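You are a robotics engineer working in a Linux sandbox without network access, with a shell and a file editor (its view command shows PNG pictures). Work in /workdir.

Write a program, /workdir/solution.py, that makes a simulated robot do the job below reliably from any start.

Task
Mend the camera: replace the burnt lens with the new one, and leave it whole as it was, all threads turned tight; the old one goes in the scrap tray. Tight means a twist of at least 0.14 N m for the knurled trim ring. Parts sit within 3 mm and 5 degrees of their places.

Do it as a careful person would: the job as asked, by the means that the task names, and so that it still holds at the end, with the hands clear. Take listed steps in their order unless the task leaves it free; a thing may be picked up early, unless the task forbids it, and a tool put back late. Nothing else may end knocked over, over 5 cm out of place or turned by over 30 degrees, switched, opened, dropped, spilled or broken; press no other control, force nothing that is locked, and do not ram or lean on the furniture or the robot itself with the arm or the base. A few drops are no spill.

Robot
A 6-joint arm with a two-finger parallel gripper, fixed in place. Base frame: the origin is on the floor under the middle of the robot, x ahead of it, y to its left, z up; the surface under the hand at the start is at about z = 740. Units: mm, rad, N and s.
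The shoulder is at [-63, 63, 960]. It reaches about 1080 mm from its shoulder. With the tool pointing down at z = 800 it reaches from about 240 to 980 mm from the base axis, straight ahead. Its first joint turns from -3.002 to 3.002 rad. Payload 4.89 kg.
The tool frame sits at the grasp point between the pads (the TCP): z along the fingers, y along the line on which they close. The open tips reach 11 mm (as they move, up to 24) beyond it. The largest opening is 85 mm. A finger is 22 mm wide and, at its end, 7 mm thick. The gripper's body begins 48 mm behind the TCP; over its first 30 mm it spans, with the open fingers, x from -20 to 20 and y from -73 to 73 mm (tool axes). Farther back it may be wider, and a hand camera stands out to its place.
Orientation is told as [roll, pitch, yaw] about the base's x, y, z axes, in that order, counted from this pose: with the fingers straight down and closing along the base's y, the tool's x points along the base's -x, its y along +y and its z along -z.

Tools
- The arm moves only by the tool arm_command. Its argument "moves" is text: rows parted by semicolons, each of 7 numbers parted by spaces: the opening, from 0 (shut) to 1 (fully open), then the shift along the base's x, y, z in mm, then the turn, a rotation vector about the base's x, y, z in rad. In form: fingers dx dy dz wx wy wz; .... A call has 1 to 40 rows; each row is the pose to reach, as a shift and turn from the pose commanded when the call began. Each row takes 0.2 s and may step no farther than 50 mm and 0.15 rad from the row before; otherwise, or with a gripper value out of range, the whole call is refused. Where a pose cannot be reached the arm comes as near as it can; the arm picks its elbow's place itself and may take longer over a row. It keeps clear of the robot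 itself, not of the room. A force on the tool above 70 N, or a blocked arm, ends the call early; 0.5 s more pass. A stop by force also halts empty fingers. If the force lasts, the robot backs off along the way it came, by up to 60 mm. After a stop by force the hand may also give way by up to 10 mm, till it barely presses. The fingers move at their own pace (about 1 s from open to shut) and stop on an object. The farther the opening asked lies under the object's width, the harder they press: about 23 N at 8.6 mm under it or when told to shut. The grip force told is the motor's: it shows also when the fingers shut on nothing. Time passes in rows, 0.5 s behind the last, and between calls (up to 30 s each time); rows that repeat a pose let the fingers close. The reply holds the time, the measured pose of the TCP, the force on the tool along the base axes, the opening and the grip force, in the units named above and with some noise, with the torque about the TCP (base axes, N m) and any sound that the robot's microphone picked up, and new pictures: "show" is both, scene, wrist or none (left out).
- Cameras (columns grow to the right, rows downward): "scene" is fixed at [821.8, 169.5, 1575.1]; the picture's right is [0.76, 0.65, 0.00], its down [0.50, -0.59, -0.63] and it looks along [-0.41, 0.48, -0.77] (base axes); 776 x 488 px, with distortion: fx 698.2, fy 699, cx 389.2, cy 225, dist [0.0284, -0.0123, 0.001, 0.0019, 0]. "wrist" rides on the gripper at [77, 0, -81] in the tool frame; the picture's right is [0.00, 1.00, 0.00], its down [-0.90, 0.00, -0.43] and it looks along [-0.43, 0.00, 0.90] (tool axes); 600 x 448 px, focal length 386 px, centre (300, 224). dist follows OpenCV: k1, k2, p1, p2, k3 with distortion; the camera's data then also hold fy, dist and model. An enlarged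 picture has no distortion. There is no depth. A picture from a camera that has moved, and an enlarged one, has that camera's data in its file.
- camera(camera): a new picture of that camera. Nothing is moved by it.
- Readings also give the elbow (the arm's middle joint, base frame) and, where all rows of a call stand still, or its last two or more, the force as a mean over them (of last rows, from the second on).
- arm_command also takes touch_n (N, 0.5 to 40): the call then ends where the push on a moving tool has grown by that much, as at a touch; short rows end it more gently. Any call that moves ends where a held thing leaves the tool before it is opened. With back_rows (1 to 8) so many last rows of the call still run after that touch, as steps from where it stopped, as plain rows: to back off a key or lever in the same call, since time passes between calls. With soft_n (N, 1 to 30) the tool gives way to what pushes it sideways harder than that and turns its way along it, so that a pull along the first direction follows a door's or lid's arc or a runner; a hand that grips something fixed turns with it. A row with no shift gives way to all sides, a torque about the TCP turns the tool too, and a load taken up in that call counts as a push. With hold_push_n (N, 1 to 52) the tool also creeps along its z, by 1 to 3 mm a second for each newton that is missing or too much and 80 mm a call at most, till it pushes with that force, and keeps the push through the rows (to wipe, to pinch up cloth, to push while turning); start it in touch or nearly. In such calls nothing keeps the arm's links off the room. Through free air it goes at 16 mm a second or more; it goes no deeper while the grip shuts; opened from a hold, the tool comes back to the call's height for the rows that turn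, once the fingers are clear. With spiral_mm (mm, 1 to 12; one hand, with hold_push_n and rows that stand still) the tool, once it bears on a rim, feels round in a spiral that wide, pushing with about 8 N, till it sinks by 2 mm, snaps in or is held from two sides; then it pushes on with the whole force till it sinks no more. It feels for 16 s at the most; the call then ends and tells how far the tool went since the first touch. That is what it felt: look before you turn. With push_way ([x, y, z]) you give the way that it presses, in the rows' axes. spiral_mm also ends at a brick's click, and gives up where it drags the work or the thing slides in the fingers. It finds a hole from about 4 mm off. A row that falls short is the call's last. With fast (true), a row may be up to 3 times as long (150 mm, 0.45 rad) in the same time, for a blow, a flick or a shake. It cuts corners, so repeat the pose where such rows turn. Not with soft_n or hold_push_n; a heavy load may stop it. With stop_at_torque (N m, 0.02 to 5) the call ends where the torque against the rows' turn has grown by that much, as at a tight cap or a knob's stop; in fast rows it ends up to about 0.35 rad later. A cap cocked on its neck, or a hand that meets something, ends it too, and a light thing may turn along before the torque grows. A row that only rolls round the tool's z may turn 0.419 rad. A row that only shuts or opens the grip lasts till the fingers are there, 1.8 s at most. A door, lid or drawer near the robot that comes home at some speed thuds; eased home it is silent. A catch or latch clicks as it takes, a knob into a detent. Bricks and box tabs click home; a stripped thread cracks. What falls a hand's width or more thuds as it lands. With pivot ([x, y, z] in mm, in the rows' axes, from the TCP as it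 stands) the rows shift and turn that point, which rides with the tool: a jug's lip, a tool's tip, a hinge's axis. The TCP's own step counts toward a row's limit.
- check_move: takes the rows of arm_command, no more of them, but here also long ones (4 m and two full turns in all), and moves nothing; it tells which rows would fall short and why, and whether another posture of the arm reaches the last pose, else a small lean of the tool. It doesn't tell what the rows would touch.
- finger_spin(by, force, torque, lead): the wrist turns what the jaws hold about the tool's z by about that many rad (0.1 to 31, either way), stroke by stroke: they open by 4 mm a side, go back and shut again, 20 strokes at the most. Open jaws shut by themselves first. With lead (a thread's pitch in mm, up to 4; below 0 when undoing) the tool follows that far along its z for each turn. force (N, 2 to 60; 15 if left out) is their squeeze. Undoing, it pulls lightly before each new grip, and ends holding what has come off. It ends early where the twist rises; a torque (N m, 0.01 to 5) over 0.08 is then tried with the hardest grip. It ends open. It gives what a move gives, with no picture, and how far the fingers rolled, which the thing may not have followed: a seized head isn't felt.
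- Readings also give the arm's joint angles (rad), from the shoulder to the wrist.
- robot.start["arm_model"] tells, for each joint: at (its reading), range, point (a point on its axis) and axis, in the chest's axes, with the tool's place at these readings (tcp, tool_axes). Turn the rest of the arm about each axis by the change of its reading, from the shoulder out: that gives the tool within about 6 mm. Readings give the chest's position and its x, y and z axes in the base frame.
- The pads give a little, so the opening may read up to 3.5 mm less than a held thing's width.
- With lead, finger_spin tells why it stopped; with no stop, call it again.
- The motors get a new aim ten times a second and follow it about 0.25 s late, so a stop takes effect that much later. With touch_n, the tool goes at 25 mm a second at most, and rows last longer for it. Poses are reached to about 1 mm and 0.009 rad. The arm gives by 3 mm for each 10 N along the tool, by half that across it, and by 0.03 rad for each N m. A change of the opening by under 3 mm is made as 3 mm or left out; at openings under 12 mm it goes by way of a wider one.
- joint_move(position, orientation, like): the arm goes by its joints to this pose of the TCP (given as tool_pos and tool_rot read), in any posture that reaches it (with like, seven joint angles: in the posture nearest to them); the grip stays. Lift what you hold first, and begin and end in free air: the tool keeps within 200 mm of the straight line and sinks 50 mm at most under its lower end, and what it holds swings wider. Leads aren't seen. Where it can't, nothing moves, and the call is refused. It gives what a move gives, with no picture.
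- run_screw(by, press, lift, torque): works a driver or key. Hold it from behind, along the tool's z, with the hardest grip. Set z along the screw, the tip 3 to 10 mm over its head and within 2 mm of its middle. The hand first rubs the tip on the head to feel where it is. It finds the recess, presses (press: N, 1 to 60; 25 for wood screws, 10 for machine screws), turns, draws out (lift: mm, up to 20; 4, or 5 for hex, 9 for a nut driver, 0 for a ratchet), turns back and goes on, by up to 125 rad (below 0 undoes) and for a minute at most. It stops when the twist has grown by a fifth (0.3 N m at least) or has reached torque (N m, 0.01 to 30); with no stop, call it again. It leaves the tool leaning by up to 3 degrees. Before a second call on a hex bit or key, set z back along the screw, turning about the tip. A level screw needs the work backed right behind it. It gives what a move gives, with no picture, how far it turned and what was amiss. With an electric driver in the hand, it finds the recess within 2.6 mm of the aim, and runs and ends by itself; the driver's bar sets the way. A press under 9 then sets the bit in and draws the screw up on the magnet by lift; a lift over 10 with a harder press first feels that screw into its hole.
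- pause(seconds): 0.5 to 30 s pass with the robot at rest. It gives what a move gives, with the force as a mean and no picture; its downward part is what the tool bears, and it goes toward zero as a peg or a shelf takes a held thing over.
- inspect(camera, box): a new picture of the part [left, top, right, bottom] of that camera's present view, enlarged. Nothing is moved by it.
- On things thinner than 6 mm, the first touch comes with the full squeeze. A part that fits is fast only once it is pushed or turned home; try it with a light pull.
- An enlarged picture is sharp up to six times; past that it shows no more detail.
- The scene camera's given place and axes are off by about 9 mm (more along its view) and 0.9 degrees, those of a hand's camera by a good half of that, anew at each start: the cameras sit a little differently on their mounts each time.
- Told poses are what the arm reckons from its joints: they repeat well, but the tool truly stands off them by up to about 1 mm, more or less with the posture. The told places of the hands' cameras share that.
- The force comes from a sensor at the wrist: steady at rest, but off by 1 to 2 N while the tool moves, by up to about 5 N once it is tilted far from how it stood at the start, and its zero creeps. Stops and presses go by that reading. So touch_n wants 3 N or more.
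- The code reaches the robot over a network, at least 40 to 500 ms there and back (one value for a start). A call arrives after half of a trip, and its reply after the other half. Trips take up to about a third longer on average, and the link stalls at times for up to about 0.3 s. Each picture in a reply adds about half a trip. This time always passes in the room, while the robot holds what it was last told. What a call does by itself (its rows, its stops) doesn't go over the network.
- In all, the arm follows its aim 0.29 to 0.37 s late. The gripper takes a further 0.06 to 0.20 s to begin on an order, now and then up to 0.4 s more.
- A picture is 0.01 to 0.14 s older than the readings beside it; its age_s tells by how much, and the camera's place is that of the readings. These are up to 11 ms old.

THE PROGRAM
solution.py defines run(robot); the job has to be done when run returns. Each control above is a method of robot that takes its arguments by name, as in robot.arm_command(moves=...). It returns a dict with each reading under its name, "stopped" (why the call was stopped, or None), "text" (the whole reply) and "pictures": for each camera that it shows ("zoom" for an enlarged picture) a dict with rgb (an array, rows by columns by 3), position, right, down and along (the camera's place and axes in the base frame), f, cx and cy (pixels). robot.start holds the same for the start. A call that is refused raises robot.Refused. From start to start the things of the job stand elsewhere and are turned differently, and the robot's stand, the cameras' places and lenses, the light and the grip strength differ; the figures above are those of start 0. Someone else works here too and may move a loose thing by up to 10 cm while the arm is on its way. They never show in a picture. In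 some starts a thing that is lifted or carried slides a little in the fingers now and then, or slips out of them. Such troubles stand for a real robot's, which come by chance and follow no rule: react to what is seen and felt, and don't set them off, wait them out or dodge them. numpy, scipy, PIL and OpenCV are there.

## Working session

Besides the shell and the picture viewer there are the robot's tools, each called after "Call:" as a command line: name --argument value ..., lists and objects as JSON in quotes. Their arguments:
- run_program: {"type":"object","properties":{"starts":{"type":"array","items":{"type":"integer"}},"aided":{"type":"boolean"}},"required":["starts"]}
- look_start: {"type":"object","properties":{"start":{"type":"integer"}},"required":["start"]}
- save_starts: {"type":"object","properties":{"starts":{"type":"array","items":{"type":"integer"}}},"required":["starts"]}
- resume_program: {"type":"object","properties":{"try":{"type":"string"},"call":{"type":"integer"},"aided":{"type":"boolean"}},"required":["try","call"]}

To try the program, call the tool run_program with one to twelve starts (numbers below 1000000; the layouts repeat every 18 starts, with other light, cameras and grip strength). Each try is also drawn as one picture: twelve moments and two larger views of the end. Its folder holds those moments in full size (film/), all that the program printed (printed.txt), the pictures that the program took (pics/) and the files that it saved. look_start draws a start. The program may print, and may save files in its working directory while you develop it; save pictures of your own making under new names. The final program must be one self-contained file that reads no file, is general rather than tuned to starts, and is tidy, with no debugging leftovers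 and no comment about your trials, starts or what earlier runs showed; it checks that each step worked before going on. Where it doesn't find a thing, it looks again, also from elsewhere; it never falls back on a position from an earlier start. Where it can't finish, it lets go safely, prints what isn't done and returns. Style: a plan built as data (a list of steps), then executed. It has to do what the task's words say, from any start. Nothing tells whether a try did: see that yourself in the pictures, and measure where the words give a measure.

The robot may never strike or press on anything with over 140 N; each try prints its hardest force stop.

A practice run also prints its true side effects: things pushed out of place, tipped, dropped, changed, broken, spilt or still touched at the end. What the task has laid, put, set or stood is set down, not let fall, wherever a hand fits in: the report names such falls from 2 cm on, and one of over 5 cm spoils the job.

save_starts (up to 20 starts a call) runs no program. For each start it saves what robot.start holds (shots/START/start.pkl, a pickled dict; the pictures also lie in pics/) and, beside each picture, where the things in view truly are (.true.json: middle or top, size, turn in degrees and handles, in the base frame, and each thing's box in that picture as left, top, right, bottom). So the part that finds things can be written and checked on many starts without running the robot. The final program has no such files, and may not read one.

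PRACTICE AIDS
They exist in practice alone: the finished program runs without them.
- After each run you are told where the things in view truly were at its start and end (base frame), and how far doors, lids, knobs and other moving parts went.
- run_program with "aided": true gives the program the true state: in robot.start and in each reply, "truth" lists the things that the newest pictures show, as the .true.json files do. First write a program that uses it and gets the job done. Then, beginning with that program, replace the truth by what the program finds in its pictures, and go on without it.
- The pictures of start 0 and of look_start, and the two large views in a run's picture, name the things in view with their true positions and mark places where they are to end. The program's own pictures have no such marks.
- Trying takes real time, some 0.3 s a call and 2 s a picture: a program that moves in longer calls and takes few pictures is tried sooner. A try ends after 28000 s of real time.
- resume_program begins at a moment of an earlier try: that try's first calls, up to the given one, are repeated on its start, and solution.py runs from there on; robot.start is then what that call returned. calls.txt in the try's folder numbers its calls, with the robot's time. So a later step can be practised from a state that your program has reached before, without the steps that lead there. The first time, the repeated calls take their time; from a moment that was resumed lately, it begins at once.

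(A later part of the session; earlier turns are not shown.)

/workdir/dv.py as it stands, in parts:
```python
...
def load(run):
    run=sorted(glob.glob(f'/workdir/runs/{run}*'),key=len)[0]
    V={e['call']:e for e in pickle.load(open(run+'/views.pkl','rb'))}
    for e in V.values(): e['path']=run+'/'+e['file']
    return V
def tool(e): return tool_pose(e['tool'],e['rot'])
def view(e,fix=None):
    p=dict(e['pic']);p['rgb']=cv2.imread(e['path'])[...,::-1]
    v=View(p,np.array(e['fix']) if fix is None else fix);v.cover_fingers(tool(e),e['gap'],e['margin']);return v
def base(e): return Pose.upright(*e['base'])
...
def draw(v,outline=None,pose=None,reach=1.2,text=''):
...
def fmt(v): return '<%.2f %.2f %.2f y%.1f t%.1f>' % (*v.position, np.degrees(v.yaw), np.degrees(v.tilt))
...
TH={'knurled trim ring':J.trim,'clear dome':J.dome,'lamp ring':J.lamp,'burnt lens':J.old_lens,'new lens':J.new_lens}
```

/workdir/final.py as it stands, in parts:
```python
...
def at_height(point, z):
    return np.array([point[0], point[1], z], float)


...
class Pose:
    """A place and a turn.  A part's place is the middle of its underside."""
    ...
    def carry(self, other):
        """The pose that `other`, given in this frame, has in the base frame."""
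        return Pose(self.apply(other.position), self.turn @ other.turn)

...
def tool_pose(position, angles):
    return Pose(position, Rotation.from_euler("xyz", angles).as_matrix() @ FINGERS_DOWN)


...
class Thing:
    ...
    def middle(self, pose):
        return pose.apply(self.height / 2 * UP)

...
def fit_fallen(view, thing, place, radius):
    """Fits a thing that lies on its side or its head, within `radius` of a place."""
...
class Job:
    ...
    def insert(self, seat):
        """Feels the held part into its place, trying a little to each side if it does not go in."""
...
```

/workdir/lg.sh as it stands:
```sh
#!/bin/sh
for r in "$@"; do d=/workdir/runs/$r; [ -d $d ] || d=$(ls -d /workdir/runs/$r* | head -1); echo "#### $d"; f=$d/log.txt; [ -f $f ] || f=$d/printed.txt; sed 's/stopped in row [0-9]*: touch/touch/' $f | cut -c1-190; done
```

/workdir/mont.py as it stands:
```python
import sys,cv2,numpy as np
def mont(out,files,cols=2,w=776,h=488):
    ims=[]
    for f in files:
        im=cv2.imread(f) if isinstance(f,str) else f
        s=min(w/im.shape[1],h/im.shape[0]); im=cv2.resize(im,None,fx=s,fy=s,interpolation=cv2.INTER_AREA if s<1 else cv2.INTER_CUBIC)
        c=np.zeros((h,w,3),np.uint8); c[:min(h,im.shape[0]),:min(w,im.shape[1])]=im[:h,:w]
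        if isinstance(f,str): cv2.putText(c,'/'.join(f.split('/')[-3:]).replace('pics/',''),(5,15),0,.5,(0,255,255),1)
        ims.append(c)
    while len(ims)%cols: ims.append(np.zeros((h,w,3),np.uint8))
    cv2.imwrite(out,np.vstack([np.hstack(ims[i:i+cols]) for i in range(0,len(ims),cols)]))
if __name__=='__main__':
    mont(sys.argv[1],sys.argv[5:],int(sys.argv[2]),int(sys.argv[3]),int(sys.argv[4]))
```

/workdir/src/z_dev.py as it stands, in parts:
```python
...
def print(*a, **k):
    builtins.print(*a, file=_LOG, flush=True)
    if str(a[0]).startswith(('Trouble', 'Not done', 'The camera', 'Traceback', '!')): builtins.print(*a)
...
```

```bash
cd /workdir && ./lg.sh 036_start55 | sed -n '/tumble burnt/,$p' | head -75; echo; ./lg.sh 036_start54 | sed -n '/tumble burnt/,$p' | grep -v "lined@\|stop@.*touch" | head -130
```

```text
== tumble burnt lens @105 t=228 cpu=17
   check_mounted@109 burnt lens <509.7 660.0 765.6 y-0 t0.0> q [0.79, 0.81]  TRUE [510.0, 660.0] foot 766.0 yaw 0.0 tilt 0
   grip@114 burnt lens [-0.01 0.60 33.14] pitch 0.0 roll 0.0 q [0.82, 0.81] gap 13.9 gf 25.9 <509.1 660.4 775.2 y0 t0.1>  TRUE [510.0, 660.0] foot 776.0 yaw 0.0 tilt 0
   spot@118 [374.28, 428.85, 739.69]
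! TUMBLED burnt lens call 121
   stock@121 burnt lens [350.7 417.8 797.7] 85.2 0.1
   examine@130 burnt lens <393.1 383.2 752.7 y98 t107.5> q [0.35]  TRUE [393.0, 394.0] foot 735.0 yaw -82.0 tilt 106
! searched burnt lens 124 -> 130 <393.1 383.2 752.7 y98 t107.5> [391.5 394.6 749.1]  TRUE [393.0, 394.0] foot 735.0 yaw -82.0 tilt 106
== put the burnt lens in the scrap tray @130 t=268 cpu=19
   examine@134 burnt lens <393.4 383.3 752.6 y98 t107.4> q [0.3, 0.81]  TRUE [393.0, 394.0] foot 735.0 yaw -82.0 tilt 106
   grip@140 burnt lens [-16.22 -0.31 23.10] pitch 84.3 roll 0.0 q [0.8, 0.8] gap 13.9 gf 25.6 <393.1 383.2 768.6 y99 t107.4>  TRUE [392.0, 394.0] foot 751.0 yaw -82.0 tilt 106
   spot@144 [374.28, 428.85, 739.69]
   grip@145 burnt lens [-16.25 0.41 23.10] pitch 84.3 roll 0.0 q [0.77, 0.75] gap 13.9 gf 26.0 <383.4 441.6 800.2 y-128 t84.4>  TRUE [377.0, 433.0] foot 789.0 yaw -128.0 tilt 83
   stop@154 touch [374.5, 428.5, 766.6] [-2.4, 1.3, -0.3] 13.9
   release@154 burnt lens [-147.3 -221.1    3.8]
! turned burnt lens hanging 84 aim [ -0.  70. -90.] call 156
   examine@162 burnt lens <359.5 439.2 739.6 y-37 t0.0> q [0.83]  TRUE [360.0, 439.0] foot 740.0 yaw 143.0 tilt 0
   grip@168 burnt lens [-0.16 0.60 32.89] pitch -0.0 roll 0.0 q [0.8, 0.79] gap 13.9 gf 25.8 <359.9 440.2 754.8 y-36 t0.2>  TRUE [361.0, 440.0] foot 755.0 yaw 143.0 tilt 0
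   examine@172 scrap tray <338.9 709.5 740.1 y0 t0.1> q [0.85]  TRUE [340.0, 710.0] foot 0 yaw 0.0 tilt None
   grip@174 burnt lens [-0.35 0.55 32.89] pitch -0.0 roll 0.0 q [0.79, 0.8] gap 13.9 gf 26.2 <338.8 709.6 788.1 y-36 t0.2>  TRUE [340.0, 710.0] foot 788.0 yaw 143.0 tilt 0
   stop@177 touch [339.4, 709.5, 776.6] [0.2, -0.1, 0.2] 13.9
   release@177 burnt lens [-170.2   50.3    4. ]
   examine@180 burnt lens <338.8 709.7 743.8 y-37 t0.3> q [0.45, 0.91]  TRUE [340.0, 710.0] foot 744.0 yaw 143.0 tilt 0
   examine@185 scrap tray <339.0 709.4 740.2 y0 t0.1> q [0.88]  TRUE [340.0, 710.0] foot 0 yaw 0.0 tilt None
   examine@186 burnt lens <338.8 709.8 744.1 y-37 t0.0> q [0.54, 0.91]  TRUE [340.0, 710.0] foot 744.0 yaw 143.0 tilt 0
== measure the empty socket @186 t=358 cpu=26
   cal [-2.331, 0.276, 3.091, 0.002, -0.001, 0.002] <509.5 659.8 739.7 y-0 t0.0> [0.45 0.9  0.72 0.74 0.75 0.84 0.87 0.89 0.93 0.92]
== tumble new lens @197 t=379 cpu=27
   examine@202 new lens <493.7 491.2 739.8 y5 t0.0> q [0.88]  TRUE [495.0, 491.0] foot 740.0 yaw -85.0 tilt 0
   grip@208 new lens [7.09 0.14 35.49] pitch -24.1 roll -0.0 q [0.85, 0.86] gap 13.9 gf 26.4 <493.6 491.4 754.6 y5 t0.1>  TRUE [494.0, 491.0] foot 755.0 yaw -85.0 tilt 0
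   spot@212 [374.28, 428.85, 739.69]
   stop@216 stopped in row 1: the force on the tool passed its limit at 156 N (the readings are from after the stop) [390.7, 443.3, 775.5] [25.7, 33.9, -16.7] 34.8
Trouble: stopped in row 1: the force on the tool passed its limit at 156 N (the readings are from after the stop); the commanded pose is now the measured one
   stock@216 new lens [390.7 443.3 775.5] 34.8 0.1
   stop@217 stopped in row 1: the force on the tool passed its limit at 127 N (the readings are from after the stop) [398.1, 443.9, 778.0] [45.0, 35.7, 4.1] 32.4
Trouble: stopped in row 1: the force on the tool passed its limit at 127 N (the readings are from after the stop); the commanded pose is now the measured one
   stock@217 new lens [398.1 443.9 778. ] 32.4 0.1
   stop@218 stopped in row 1: the force on the tool passed its limit at 101 N (the readings are from after the stop) [407.2, 441.6, 769.1] [20.0, 21.3, -14.6] 37.2
Trouble: stopped in row 1: the force on the tool passed its limit at 101 N (the readings are from after the stop); the commanded pose is now the measured one
   stock@218 new lens [407.2 441.6 769.1] 37.2 0.0
   stop@219 stopped in row 1: the arm was blocked (forearm on something outside) [489.2, 465.6, 820.2] [99.2, 34.1, -43.8] 28.3
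Trouble: stopped in row 1: the arm was blocked (forearm on something outside); the commanded pose is now the measured one
   stock@219 new lens [489.2 465.6 820.2] 28.3 0.0
   MOVED lamp ring [528.0, 558.0, 744.0] -> [560.0, 548.0, 744.0] -5.0 0 call 220
   MOVED clear dome [595.0, 495.0, 760.0] -> [622.0, 474.0, 760.0] -4.0 0 call 220
   MOVED knurled trim ring [399.0, 561.0, 747.0] -> [489.0, 585.0, 747.0] -11.0 0 call 220
   stop@220 stopped in row 1: the force on the tool passed its limit at 262 N (the readings are from after the stop) [717.2, 486.1, 905.4] [56.0, -9.3, 7.8] 20.9
Trouble: stopped in row 1: the force on the tool passed its limit at 262 N (the readings are from after the stop); the commanded pose is now the measured one
   stock@220 new lens [717.2 486.1 905.4] 20.9 0.0
   stop@221 stopped in row 1: the force on the tool passed its limit at 146 N (the readings are from after the stop) [695.7, 505.4, 890.0] [44.9, 8.6, 3.5] 21.6
Trouble: stopped in row 1: the force on the tool passed its limit at 146 N (the readings are from after the stop); the commanded pose is now the measured one
   grip@222 new lens [7.09 0.14 35.49] pitch -24.1 roll -0.0 q [0.09, 0.17] gap 21.6 gf 0.1 <721.7 480.2 891.0 y27 t99.8>  TRUE [442.0, 428.0] foot 735.0 yaw -109.0 tilt 107
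Trouble: there is no free place on the bench
   stock@242 new lens [695.7 505.4 890. ] 21.6 0.1
   MOVED knurled trim ring [487.0, 582.0, 747.0] -> [494.0, 584.0, 747.0] -7.0 0 call 243
   stop@243 stopped in row 1: the force on the tool passed its limit at 260 N (the readings are from after the stop) [730.6, 495.7, 903.4] [36.2, 7.7, 13.5] 20.9
Trouble: stopped in row 1: the force on the tool passed its limit at 260 N (the readings are from after the stop); the commanded pose is now the measured one
   stock@243 new lens [730.6 495.7 903.4] 20.9 0.0
   stop@244 stopped in row 1: the arm was blocked (forearm on something outside) [797.8, 509.6, 866.0] [141.5, 76.8, 85.6] 47.5
Trouble: stopped in row 1: the arm was blocked (forearm on something outside); the commanded pose is now the measured one
   stock@244 new lens [797.8 509.6 866. ] 47.5 0.2
   MOVED clear dome [622.0, 468.0, 760.0] -> [497.0, 526.0, 760.0] -12.0 0 call 245
   MOVED camera parts holder [695.0, 680.0, 743.0] -> [721.0, 706.0, 743.0] 4.0 0 call 245
   stop@245 stopped in row 1: the force on the tool passed its limit at 201 N (the readings are from after the stop) [806.0, 307.8, 914.3] [22.0, -69.8, 47.7] 12.5
Trouble: stopped in row 1: the force on the tool passed its limit at 201 N (the readings are from after the stop); the commanded pose is now the measured one
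   stock@245 new lens [806.  307.8 914.3] 12.5 0.1
   stop@246 stopped in row 1: the force on the tool passed its limit at 250 N (the readings are from after the stop) [821.8, 298.6, 918.2] [44.2, 4.9, 22.1] 13.9
Trouble: stopped in row 1: the force on the tool passed its limit at 250 N (the readings are from after the stop); the commanded pose is now the measured one
   stock@246 new lens [821.8 298.6 918.2] 13.9 0.1
   stop@247 stopped in row 1: the force on the tool passed its limit at 271 N (the readings are from after the stop) [846.0, 208.2, 947.7] [30.5, 1.4, 17.2] 14.9
Trouble: stopped in row 1: the force on the tool passed its limit at 271 N (the readings are from after the stop); the commanded pose is now the measured one
   stop@248 touch [853.8, 95.1, 976.9] [-2.2, -80.2, 70.6] 24.0
   release@248 new lens [ 351.4 -600.2  236.2]
   stop@249 stopped in row 1: the force on the tool passed its limit at 144 N (the readings are from after the stop) [855.0, 111.5, 979.1] [67.5, -26.8, 40.0] 23.3
Trouble: stopped in row 1: the force on the tool passed its limit at 144 N (the readings are from after the stop); the commanded pose is now the measured one

== tumble burnt lens @111 t=243 cpu=15
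   check_mounted@115 burnt lens <610.6 660.6 765.6 y-0 t0.0> q [0.75, 0.74]  TRUE [610.0, 660.0] foot 766.0 yaw 0.0 tilt 0
   grip@120 burnt lens [-0.44 -0.02 33.44] pitch 0.0 roll 0.0 q [0.8, 0.82] gap 14.0 gf 31.7 <610.8 660.5 775.2 y-0 t0.1>  TRUE [610.0, 660.0] foot 776.0 yaw 0.0 tilt 0
   spot@124 [598.26, 399.15, 739.61]
! TUMBLED burnt lens call 127
   stock@127 burnt lens [605.5 407.2 799.4] 85.1 0.0
   examine@136 burnt lens <541.6 418.5 753.1 y-105 t106.9> q [0.38, 0.45]  TRUE [539.0, 408.0] foot 735.0 yaw 75.0 tilt 106
! searched burnt lens 130 -> 136 <541.6 418.5 753.1 y-105 t106.9> [538.6 407.4 749.6]  TRUE [539.0, 408.0] foot 735.0 yaw 75.0 tilt 106
== put the burnt lens in the scrap tray @136 t=284 cpu=18
   examine@140 burnt lens <541.2 418.2 752.7 y-105 t106.9> q [0.21]  TRUE [539.0, 408.0] foot 735.0 yaw 75.0 tilt 106
   grip@151 burnt lens [-16.70 -0.17 22.32] pitch 84.0 roll 0.0 q [0.7, 0.71] gap 14.0 gf 31.5 <540.9 418.1 768.4 y-106 t106.9>  TRUE [538.0, 408.0] foot 750.0 yaw 75.0 tilt 107
   spot@155 [598.26, 399.15, 739.61]
   grip@156 burnt lens [-17.14 -0.19 22.32] pitch 84.0 roll 0.0 q [0.74, 0.75] gap 14.0 gf 31.1 <611.0 411.2 800.5 y-135 t84.0>  TRUE [603.0, 403.0] foot 788.0 yaw -136.0 tilt 84
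   release@165 burnt lens [ -26.2 -255.3    3.8]
! turned burnt lens hanging 84 aim [ -0.  70. -69.] call 167
   examine@173 burnt lens <583.2 405.7 739.8 y-22 t0.0> q [0.86]  TRUE [583.0, 405.0] foot 740.0 yaw 158.0 tilt 0
   grip@179 burnt lens [-0.02 -0.03 32.14] pitch 0.1 roll -0.0 q [0.83, 0.83] gap 14.0 gf 32.1 <582.8 405.8 755.0 y-22 t0.1>  TRUE [582.0, 405.0] foot 755.0 yaw 158.0 tilt 0
   examine@183 scrap tray <440.1 709.6 740.5 y-0 t0.0> q [0.85]  TRUE [440.0, 710.0] foot 0 yaw 0.0 tilt None
   grip@185 burnt lens [0.31 -0.13 32.14] pitch 0.1 roll -0.0 q [0.74, 0.81] gap 14.0 gf 31.9 <440.7 708.9 788.6 y-22 t0.4>  TRUE [440.0, 709.0] foot 788.0 yaw 159.0 tilt 0
   release@188 burnt lens [-169.3   49.5    4.3]
   examine@191 burnt lens <440.7 709.5 744.1 y-19 t0.4> q [0.47, 0.86]  TRUE [441.0, 709.0] foot 744.0 yaw 161.0 tilt 0
   examine@196 scrap tray <439.8 709.6 740.4 y0 t0.0> q [0.88]  TRUE [440.0, 710.0] foot 0 yaw 0.0 tilt None
   examine@197 burnt lens <441.0 709.5 743.1 y-20 t0.7> q [0.53, 0.85]  TRUE [441.0, 709.0] foot 744.0 yaw 161.0 tilt 0
== measure the empty socket @197 t=380 cpu=24
   cal [3.788, 0.426, 1.379, -0.003, 0.011, -0.009] <610.3 660.2 739.6 y-0 t0.0> [0.82 0.77 0.85 0.64 0.59 0.82 0.82 0.89 0.83 0.71]
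== tumble new lens @208 t=402 cpu=25
   examine@213 new lens <515.0 496.7 739.8 y55 t0.0> q [0.89]  TRUE [515.0, 496.0] foot 740.0 yaw -35.0 tilt 0
   grip@218 new lens [7.03 0.01 35.79] pitch -24.1 roll 0.0 q [0.83, 0.83] gap 14.0 gf 31.3 <515.1 496.9 754.4 y55 t0.1>  TRUE [515.0, 496.0] foot 755.0 yaw -35.0 tilt 0
   spot@222 [598.26, 399.15, 739.61]
! TUMBLED new lens call 225
   stock@225 new lens [580.7 360.  795.4] 85.1 0.1
   examine@235 new lens <602.0 427.0 739.7 y-5 t0.0> q [0.85]  TRUE [602.0, 427.0] foot 740.0 yaw 85.0 tilt 0
! searched new lens 228 -> 235 <602.0 427.0 739.7 y-5 t0.0> [602.  427.  751.7]  TRUE [602.0, 427.0] foot 740.0 yaw 85.0 tilt 0
== put the new lens in @235 t=445 cpu=27
   examine@239 new lens <602.0 427.3 739.7 y-5 t0.0> q [0.87]  TRUE [602.0, 427.0] foot 740.0 yaw 85.0 tilt 0
   grip@244 new lens [-0.09 -0.07 33.38] pitch -0.3 roll -0.0 q [0.8, 0.82] gap 14.0 gf 31.3 <602.1 427.4 754.1 y-6 t0.2>  TRUE [602.0, 427.0] foot 755.0 yaw 85.0 tilt 0
   grip@247 new lens [-0.15 -0.09 33.38] pitch -0.3 roll -0.0 q [0.8, 0.82] gap 14.0 gf 31.8 <610.8 660.3 787.6 y-0 t0.2>  TRUE [611.0, 660.0] foot 788.0 yaw 90.0 tilt 0
   grip@249 new lens [0.01 -0.36 33.38] pitch -0.3 roll -0.0 q [0.73, 0.71] gap 14.0 gf 31.9 <610.9 660.0 775.5 y-0 t0.2>  TRUE [611.0, 660.0] foot 776.0 yaw 90.0 tilt 0
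   grip@256 new lens [-0.26 -0.17 33.38] pitch -0.3 roll -0.0 q [0.62, 0.73] gap 14.0 gf 31.6 <610.6 660.4 774.6 y4 t0.2>  TRUE [610.0, 660.0] foot 775.0 yaw 95.0 tilt 0
   release@262 new lens [-0.  -0.2 26.1]
   check_mounted@265 new lens <610.5 660.4 765.5 y0 t0.0> q [0.88, 0.87]  TRUE [610.0, 660.0] foot 766.0 yaw 91.0 tilt 0
== tumble lamp ring @265 t=495 cpu=28
   examine@270 lamp ring <688.3 485.7 739.8 y0 t0.0> q [0.86]  TRUE [688.0, 485.0] foot 740.0 yaw 0.0 tilt 0
   grip@275 lamp ring [4.52 0.22 27.06] pitch -24.2 roll -0.0 q [0.8, 0.8] gap 36.7 gf 25.4 <688.0 485.7 754.6 y0 t0.1>  TRUE [688.0, 485.0] foot 755.0 yaw 0.0 tilt 0
   spot@279 [598.26, 399.15, 739.61]
! TUMBLED lamp ring call 283
   stock@283 lamp ring [576.4 407.5 796.9] 85.1 0.1
   examine@292 lamp ring None q [0.15, 0.19]  TRUE [561.0, 418.0] foot 732.0 yaw -127.0 tilt 90
   examine@293 lamp ring <560.3 422.1 754.8 y-96 t88.7> q [0.16, 0.6]  TRUE [561.0, 418.0] foot 732.0 yaw -127.0 tilt 90
! searched lamp ring 286 -> 293 <560.3 422.1 754.8 y-96 t88.7> [564.  419.5 754.9]  TRUE [561.0, 418.0] foot 732.0 yaw -127.0 tilt 90
== put the lamp ring back @293 t=540 cpu=40
   check_mounted@295 new lens <610.3 660.0 765.4 y1 t0.0> q [0.89, 0.87]  TRUE [610.0, 660.0] foot 766.0 yaw 91.0 tilt 0
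   examine@299 lamp ring <564.6 416.4 758.5 y-37 t90.1> q [0.21]  TRUE [561.0, 418.0] foot 732.0 yaw -127.0 tilt 90
   examine@305 lamp ring <558.2 421.2 758.8 y83 t90.1> q [0.19]  TRUE [561.0, 418.0] foot 732.0 yaw -127.0 tilt 90
   examine@311 lamp ring <558.4 420.8 758.3 y69 t89.8> q [0.23]  TRUE [561.0, 418.0] foot 732.0 yaw -127.0 tilt 90
   grip@317 lamp ring [-4.73 -0.29 17.55] pitch 66.6 roll 0.0 q [0.86, 0.87] gap 36.7 gf 27.7 <558.9 420.5 773.5 y68 t89.9>  TRUE [561.0, 419.0] foot 747.0 yaw -127.0 tilt 90
   spot@321 [598.26, 399.15, 739.61]
   grip@322 lamp ring [-4.80 -0.15 13.01] pitch 65.6 roll 0.0 q [0.24, 0.89] gap 36.4 gf 26.8 <601.7 402.8 809.9 y-28 t65.8>  TRUE [599.0, 400.0] foot 786.0 yaw 159.0 tilt 66
   release@331 lamp ring [ -22.  -257.6   10.4]
! turned lamp ring hanging 67 aim [  0.  66. -69.] call 333
   examine@339 lamp ring <590.5 402.2 739.9 y-10 t0.0> q [0.89]  TRUE [590.0, 402.0] foot 740.0 yaw 110.0 tilt 0
   grip@350 lamp ring [0.24 0.16 24.13] pitch -0.3 roll -0.0 q [0.92, 0.92] gap 38.1 gf 29.0 <590.5 401.6 754.6 y-10 t0.2>  TRUE [591.0, 401.0] foot 755.0 yaw 110.0 tilt 0
   grip@353 lamp ring [0.01 -0.31 24.13] pitch -0.3 roll -0.0 q [0.79, 0.79] gap 38.1 gf 29.5 <610.6 660.5 799.6 y-0 t0.1>  TRUE [610.0, 660.0] foot 800.0 yaw 120.0 tilt 0
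   grip@355 lamp ring [0.18 0.01 24.13] pitch -0.3 roll -0.0 q [0.73, 0.73] gap 38.1 gf 29.6 <610.2 660.4 792.2 y-0 t0.1>  TRUE [610.0, 660.0] foot 792.0 yaw 120.0 tilt 0
   release@364 lamp ring [ 0.4 -0.  32.1]
   check_mounted@367 lamp ring <610.8 660.1 771.8 y0 t0.0> q [0.65, 0.63]  TRUE [611.0, 660.0] foot 772.0 yaw 120.0 tilt 0
== tumble dome @367 t=678 cpu=43
   examine@372 dome <478.7 579.3 739.6 y0 t0.0> q [0.57, 0.56]  TRUE [479.0, 579.0] foot 740.0 yaw -3.0 tilt 0
   grip@380 dome [4.60 -0.08 26.82] pitch -24.1 roll -0.0 q [0.65, 0.65] gap 45.9 gf 8.8 <478.6 579.8 754.9 y0 t0.2>  TRUE [479.0, 580.0] foot 755.0 yaw -3.0 tilt 0
   spot@384 [598.26, 399.15, 739.61]
! TUMBLED dome call 387
   stock@387 dome [592.8 432.5 788.7] 85.1 0.0
   examine@397 dome <587.0 447.1 780.2 y60 t179.7> q [0.15]  TRUE [587.0, 447.0] foot 740.0 yaw -14.0 tilt 180
! searched dome 390 -> 397 <587.0 447.1 780.2 y60 t179.7> [587.  447.2 760.4]  TRUE [587.0, 447.0] foot 740.0 yaw -14.0 tilt 180
== put the dome back @397 t=728 cpu=45
   check_mounted@399 lamp ring <611.0 660.1 771.7 y-0 t0.0> q [0.69, 0.69]  TRUE [611.0, 660.0] foot 772.0 yaw 120.0 tilt 0
   examine@403 dome <586.7 447.3 779.3 y-101 t179.8> q [0.11]  TRUE [587.0, 447.0] foot 740.0 yaw -14.0 tilt 180
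   grip@412 dome [-3.33 0.36 7.10] pitch 157.0 roll -0.0 q [0.54, 0.55] gap 49.6 gf 6.6 <586.7 447.4 793.9 y-90 t179.9>  TRUE [587.0, 447.0] foot 755.0 yaw -14.0 tilt 180
   spot@416 [598.26, 399.15, 739.61]
   grip@417 dome [-3.76 0.15 7.10] pitch 157.0 roll -0.0 q [0.59, 0.63] gap 49.6 gf 6.0 <600.6 402.0 813.4 y46 t157.4>  TRUE [596.0, 396.0] foot 763.0 yaw -16.0 tilt 157
   release@426 dome [ -15.7 -257.5   24.9]
! turned dome hanging 157 aim [ -0.  67. -90.] call 428
   examine@434 dome None q [0.18, 0.13]  TRUE [554.0, 440.0] foot 729.0 yaw -113.0 tilt 159
   examine@440 dome <549.4 445.1 778.4 y-59 t158.9> q [0.34]  TRUE [554.0, 440.0] foot 729.0 yaw -113.0 tilt 159
! searched dome 434 -> 440 <549.4 445.1 778.4 y-59 t158.9> [554.1 439.7 760. ]  TRUE [554.0, 440.0] foot 729.0 yaw -113.0 tilt 159
   examine@444 dome <549.6 444.9 777.7 y-59 t158.6> q [0.09]  TRUE [554.0, 440.0] foot 729.0 yaw -113.0 tilt 159
   grip@452 dome [-6.80 -0.55 12.70] pitch 128.4 roll 0.9 q [0.35, 0.54] gap 50.1 gf 7.3 <547.6 448.0 789.8 y-62 t151.4>  TRUE [554.0, 440.0] foot 743.0 yaw -113.0 tilt 158
   spot@456 [598.26, 399.15, 739.61]
   grip@457 dome [-7.71 0.09 12.70] pitch 128.4 roll 0.9 q [0.56, 0.61] gap 50.1 gf 6.9 <603.7 404.0 807.1 y-144 t128.3>  TRUE [592.0, 392.0] foot 759.0 yaw 157.0 tilt 135
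Trouble: the dome has not come to rest
   stock@467 dome [598.3 399.5 798.4] 49.6 6.8
== put the dome back @468 t=854 cpu=69
   grip@469 dome [-5.96 -0.41 9.61] pitch 130.1 roll 1.1 q [0.25, 0.57] gap 49.6 gf 6.5 <599.5 398.9 787.1 y-54 t91.9>  TRUE [613.0, 385.0] foot 750.0 yaw -131.0 tilt 96
   spot@474 [430.26, 558.15, 739.61]
   grip@475 dome [-5.63 0.01 9.61] pitch 130.1 roll 1.1 q [0.46, 0.55] gap 49.6 gf 7.4 <434.4 562.7 807.8 y-145 t130.2>  TRUE [424.0, 552.0] foot 756.0 yaw 158.0 tilt 135
   stop@484 stopped in row 9: the held thing left the tool [430.0, 557.9, 774.2] [0.6, -1.4, 1.3] 47.3
Trouble: the part has slipped out of the fingers
   stock@484 dome [430.  557.9 774.2] 47.3 0.1
   examine@494 dome None q [0.21, 0.26]  TRUE [392.0, 584.0] foot 730.0 yaw 85.0 tilt 159
   examine@495 dome <389.1 577.7 778.6 y126 t159.1> q [0.12]  TRUE [392.0, 584.0] foot 730.0 yaw 85.0 tilt 159
! searched dome 487 -> 495 <389.1 577.7 778.6 y126 t159.1> [391.4 584.3 760.1]  TRUE [392.0, 584.0] foot 730.0 yaw 85.0 tilt 159
== put the dome back @495 t=886 cpu=72
   check_mounted@497 lamp ring <610.7 660.3 771.8 y0 t0.0> q [0.68, 0.68]  TRUE [611.0, 660.0] foot 772.0 yaw 120.0 tilt 0
   examine@501 dome <389.0 577.5 778.3 y115 t158.7> q [0.21]  TRUE [392.0, 584.0] foot 730.0 yaw 85.0 tilt 159
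   grip@508 dome [2.52 -0.19 6.76] pitch -158.9 roll -0.0 q [0.87, 0.87] gap 49.3 gf 5.5 <389.9 577.5 793.0 y126 t158.8>  TRUE [392.0, 584.0] foot 745.0 yaw 84.0 tilt 159
   spot@512 [430.26, 558.15, 739.61]
   grip@513 dome [2.90 -0.16 6.76] pitch -158.9 roll -0.0 q [0.9, 0.9] gap 49.3 gf 6.0 <428.2 556.5 813.6 y102 t158.8>  TRUE [433.0, 562.0] foot 766.0 yaw 60.0 tilt 159
   release@522 dome [-177.7 -103.6   38.3]
! turned dome hanging -159 aim [ 0.  0. 90.] call 524
   examine@530 dome None q [0.1, 0.48]  TRUE [428.0, 562.0] foot 730.0 yaw 149.0 tilt 158
   examine@535 dome None q [0.19, 0.26]  TRUE [428.0, 562.0] foot 730.0 yaw 149.0 tilt 158
   examine@536 dome None q [0.22, 0.28]  TRUE [428.0, 562.0] foot 730.0 yaw 149.0 tilt 158
   examine@537 dome <432.8 556.6 778.3 y-168 t158.6> q [0.27]  TRUE [428.0, 562.0] foot 730.0 yaw 149.0 tilt 158
! searched dome 530 -> 537 <432.8 556.6 778.3 y-168 t158.6> [427.6 561.5 759.9]  TRUE [428.0, 562.0] foot 730.0 yaw 149.0 tilt 158
   examine@541 dome None q [0.11, 0.49]  TRUE [428.0, 562.0] foot 730.0 yaw 149.0 tilt 158
   examine@546 dome None q [0.18, 0.24]  TRUE [428.0, 562.0] foot 730.0 yaw 149.0 tilt 158
   examine@547 dome None q [0.2, 0.27]  TRUE [428.0, 562.0] foot 730.0 yaw 149.0 tilt 158
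   examine@548 dome <433.0 556.7 778.3 y-168 t158.7> q [0.24]  TRUE [428.0, 562.0] foot 730.0 yaw 149.0 tilt 158
! searched dome 541 -> 548 <433.0 556.7 778.3 y-168 t158.7> [427.8 561.6 759.9]  TRUE [428.0, 562.0] foot 730.0 yaw 149.0 tilt 158
   examine@552 dome None q [0.09, 0.52]  TRUE [428.0, 562.0] foot 730.0 yaw 149.0 tilt 158
   examine@557 dome None q [0.22, 0.24]  TRUE [428.0, 562.0] foot 730.0 yaw 149.0 tilt 158
   examine@558 dome None q [0.19, 0.25]  TRUE [428.0, 562.0] foot 730.0 yaw 149.0 tilt 158
   examine@559 dome <433.1 556.8 778.2 y-164 t157.7> q [0.25]  TRUE [428.0, 562.0] foot 730.0 yaw 149.0 tilt 158
! searched dome 552 -> 559 <433.1 556.8 778.2 y-164 t157.7> [427.5 561.7 760. ]  TRUE [428.0, 562.0] foot 730.0 yaw 149.0 tilt 158
   examine@563 dome None q [0.08, 0.53]  TRUE [428.0, 562.0] foot 730.0 yaw 149.0 tilt 158
   examine@568 dome None q [0.19, 0.24]  TRUE [428.0, 562.0] foot 730.0 yaw 149.0 tilt 158
   examine@569 dome None q [0.17, 0.25]  TRUE [428.0, 562.0] foot 730.0 yaw 149.0 tilt 158
   examine@570 dome <433.2 556.9 778.2 y-163 t157.7> q [0.26]  TRUE [428.0, 562.0] foot 730.0 yaw 149.0 tilt 158
! searched dome 563 -> 570 <433.2 556.9 778.2 y-163 t157.7> [427.6 561.8 759.9]  TRUE [428.0, 562.0] foot 730.0 yaw 149.0 tilt 158
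   examine@574 dome None q [0.09, 0.52]  TRUE [428.0, 562.0] foot 730.0 yaw 149.0 tilt 158
```

View /workdir/runs/036_start55/film.png

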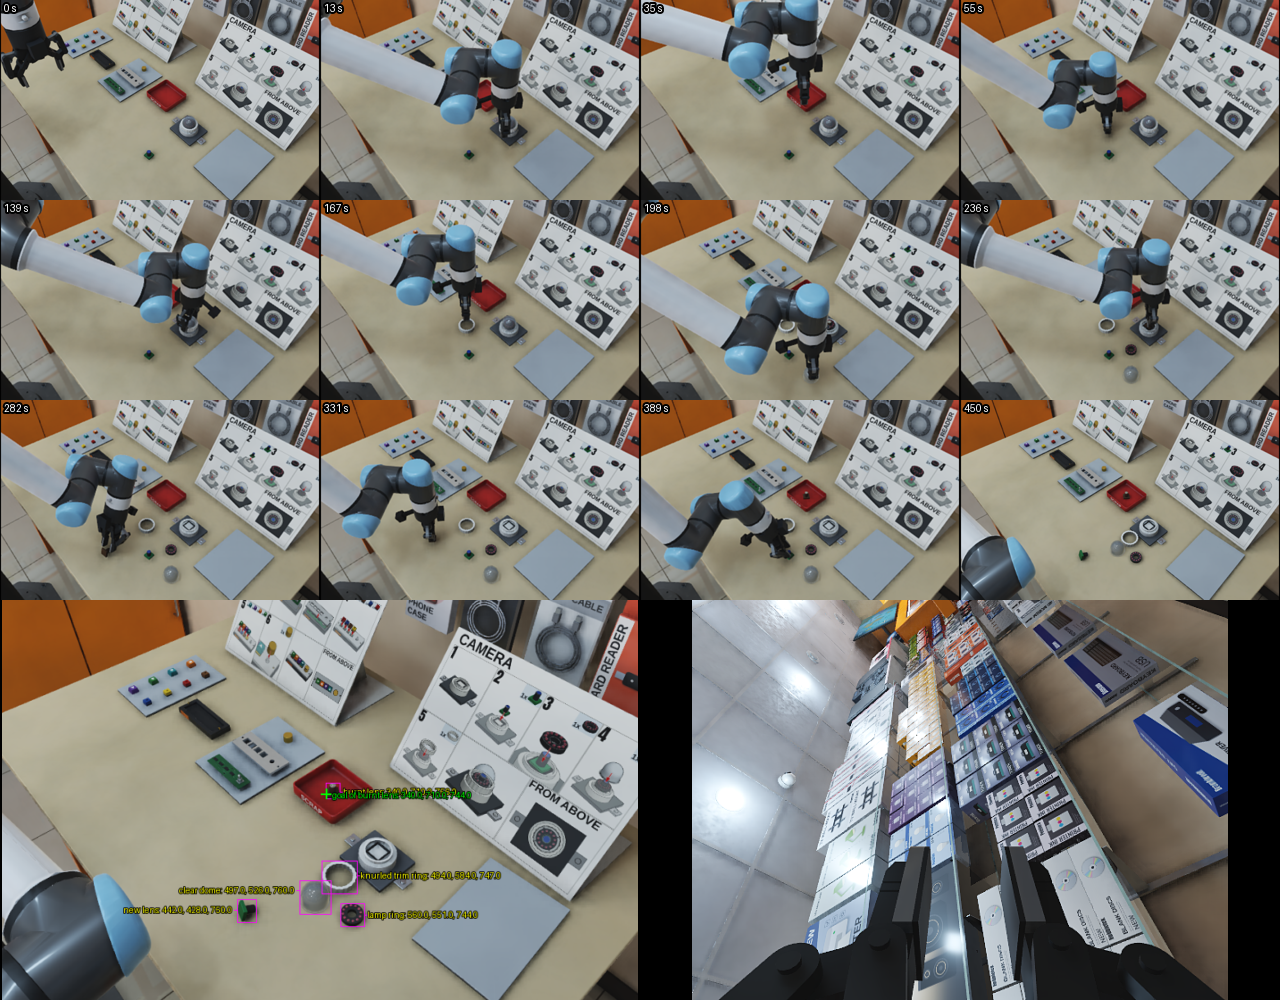

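```bash
cd /workdir && cat > /tmp/k.py <<'P'
import sys,pickle,glob; sys.path.insert(0,'/workdir')
from dv import *
from scipy.optimize import least_squares
M=pickle.load(open(glob.glob('/workdir/shots/*/start.pkl')[0],'rb'))['arm_model']
at,pt,ax=(np.array(M[k],float) for k in('at','point','axis'))
def fk(q):
    R=np.eye(3);t=np.zeros(3);P=[]
    for i in range(7):
        P.append(R@pt[i]+t+[0,0,960])
        if i==2: continue
        r=Rotation.from_rotvec(ax[i]*(q[i]-at[i])).as_matrix()
        t=t+R@(pt[i]-r@pt[i]);R=R@r
    return R@np.array(M['tcp'])+t+[0,0,960],R@np.array(M['tool_axes']).T,P
def path(spot,turn,lean,z):
    az=np.arctan2(spot[1],spot[0]);q=at.copy();q[0]=q[6]=az;q[6]=-.2;low=1e9;sing=9
    for s in np.linspace(0,1,12):
        T=tool_pose([*spot,740+z],[0,s*lean,az+s*turn])
        def f(x):
            p,R,_=fk(x);return np.r_[(p-T.position)/100,Rotation.from_matrix(R@T.turn.T).as_rotvec(),x[2]]
        r=least_squares(f,q);q=r.x;P=fk(q)[2]
        low=min(low,P[4][2]-740,P[5][2]-740);sing=min(sing,abs(np.sin(q[5])))
    return 'low %4d sing %2d%s'%(low,np.degrees(np.arcsin(sing)),'!' if r.cost>1e-4 else ' ')
for spot in ((374,429),(598,399),(430,560),(690,490)):
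    print(spot)
    for lean in (1.22,1.35):
        print('  ',lean,' | '.join('%.1f %s'%(t,path(spot,t,lean,20)) for t in (-2,-1.57,-1.2,-.6,0,.6,.9,1.2,1.57,2)))
    print('  ',-.8,' | '.join('%.1f %s'%(t,path(spot,t,-.8,40)) for t in (-2.6,-1.57,-.8,0,.8,1.57,2.6)))
P
python3 /tmp/k.py
cat > /tmp/a.py <<'P'
import sys,time; sys.path.insert(0,'/workdir')
from dv import *
ims=[]
V=load('036_start54')
for c,n in ((541,'clear dome'),(444,'clear dome'),(452,'clear dome'),(469,'clear dome'),(292,'lamp ring'),(293,'lamp ring'),(299,'lamp ring'),(305,'lamp ring'),(322,'lamp ring')):
        th=TH[n];e=V[c]; v=view(e); place=at_height(e['truth'][n]['centre'],base(e).position[2])+[3,-3,0]
        if e['held']: p=tool(e).carry(Pose(*e['grip']));q=0
        else: p,q=fit_fallen(v,th,place,10)
        print(c,fmt(p),th.middle(p).round(1),round(q,2),e['truth'][n]['centre'],e['truth'][n]['tilt'])
        ims.append(cv2.resize(draw(v,th.outline,p,text=' %d %.2f'%(c,q)),(540,403)))
cv2.imwrite('/workdir/m.png',np.vstack([np.hstack(ims[i:i+3]) for i in (0,3,6)]))
P
python3 /tmp/a.py
```

```text
(374, 429)
   1.22 -2.0 low  154 sing 23  | -1.6 low  186 sing 37  | -1.2 low  193 sing 51  | -0.6 low  196 sing 73  | 0.0 low  196 sing 83  | 0.6 low  195 sing 60  | 0.9 low  192 sing 49  | 1.2 low  185 sing 37  | 1.6 low  159 sing 24  | 2.0 low   60 sing 22 
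   1.35 -2.0 low  145 sing 18  | -1.6 low  165 sing 35  | -1.2 low  168 sing 50  | -0.6 low  170 sing 73  | 0.0 low  170 sing 83  | 0.6 low  169 sing 59  | 0.9 low  168 sing 47  | 1.2 low  165 sing 35  | 1.6 low  148 sing 19  | 2.0 low   16 sing 15 
   -0.8 -2.6 low  251 sing 59  | -1.6 low  218 sing 44  | -0.8 low  154 sing 56  | 0.0 low  138 sing 79  | 0.8 low  183 sing 45  | 1.6 low  242 sing 50  | 2.6 low  262 sing 64 
(598, 399)
   1.22 -2.0 low  126 sing 20  | -1.6 low  181 sing 33  | -1.2 low  191 sing 48  | -0.6 low  196 sing 72  | 0.0 low  223 sing 84! | 0.6 low  197 sing 59! | 0.9 low  191 sing 47  | 1.2 low  183 sing 35  | 1.6 low  148 sing 22  | 2.0 low   47 sing 24 
   1.35 -2.0 low  115 sing 13  | -1.6 low  163 sing 30  | -1.2 low  168 sing 46  | -0.6 low  183 sing 69! | 0.0 low  218 sing 84! | 0.6 low  187 sing 56! | 0.9 low  168 sing 45  | 1.2 low  164 sing 32  | 1.6 low  138 sing 16  | 2.0 low    0 sing 18 
   -0.8 -2.6 low  250 sing 59  | -1.6 low  215 sing 44  | -0.8 low  152 sing 57  | 0.0 low  137 sing 81  | 0.8 low  174 sing 47  | 1.6 low  237 sing 48  | 2.6 low  261 sing 63 
(430, 560)
   1.22 -2.0 low  121 sing 20  | -1.6 low  180 sing 32  | -1.2 low  191 sing 47  | -0.6 low  196 sing 71  | 0.0 low  223 sing 85! | 0.6 low  199 sing 60! | 0.9 low  191 sing 48  | 1.2 low  184 sing 36  | 1.6 low  151 sing 23  | 2.0 low   50 sing 23 
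   1.35 -2.0 low  107 sing 13  | -1.6 low  162 sing 29  | -1.2 low  168 sing 45  | -0.6 low  182 sing 68! | 0.0 low  219 sing 85! | 0.6 low  189 sing 57! | 0.9 low  168 sing 46  | 1.2 low  164 sing 33  | 1.6 low  142 sing 17  | 2.0 low    4 sing 17 
   -0.8 -2.6 low  251 sing 59  | -1.6 low  217 sing 44  | -0.8 low  153 sing 56  | 0.0 low  137 sing 82  | 0.8 low  172 sing 48  | 1.6 low  236 sing 48  | 2.6 low  260 sing 63 
(690, 490)
   1.22 -2.0 low  102 sing 20  | -1.6 low  176 sing 30  | -1.2 low  194 sing 43! | -0.6 low  239 sing 60! | 0.0 low  262 sing 87! | 0.6 low  231 sing 51! | 0.9 low  205 sing 41! | 1.2 low  183 sing 32! | 1.6 low  142 sing 21  | 2.0 low   42 sing 25 
   1.35 -2.0 low   77 sing 12  | -1.6 low  160 sing 26  | -1.2 low  179 sing 39! | -0.6 low  228 sing 56! | 0.0 low  262 sing 87! | 0.6 low  219 sing 47! | 0.9 low  192 sing 36! | 1.2 low  169 sing 27! | 1.6 low  132 sing 15  | 2.0 low   -3 sing 19 
   -0.8 -2.6 low  251 sing 58! | -1.6 low  214 sing 44  | -0.8 low  151 sing 57  | 0.0 low  137 sing 83  | 0.8 low  168 sing 49  | 1.6 low  233 sing 47  | 2.6 low  259 sing 62!
541 <432.45 557.66 777.87 y138.8 t158.3> [427.1 562.7 759.5] 0.51 [428.0, 562.0, 759.0] 158
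444 <549.55 444.95 777.62 y-53.4 t158.5> [554.3 439.5 759.2] 0.66 [554.0, 440.0, 759.0] 159
452 <549.48 444.98 792.91 y-58.0 t158.6> [554.2 439.6 774.5] 0 [554.0, 440.0, 774.0] 158
469 <599.55 398.19 783.55 y-54.0 t90.2> [613.7 384.4 783.5] 0 [613.0, 385.0, 787.0] 96
292 <558.86 420.13 758.42 y-34.3 t89.0> [562.6 417.6 758.5] 0.5 [561.0, 418.0, 759.0] 90
293 <558.95 420.16 758.29 y-34.2 t88.9> [562.7 417.6 758.4] 0.44 [561.0, 418.0, 759.0] 90
299 <558.61 420.91 758.30 y-51.6 t89.7> [562.2 418.2 758.3] 0.94 [561.0, 418.0, 759.0] 90
305 <558.22 421.25 758.82 y-36.9 t90.1> [561.8 418.6 758.8] 0.9 [561.0, 418.0, 759.0] 90
322 <601.75 402.65 805.37 y-28.4 t66.9> [598.9 399.6 807.1] 0 [599.0, 400.0, 812.0] 66
```

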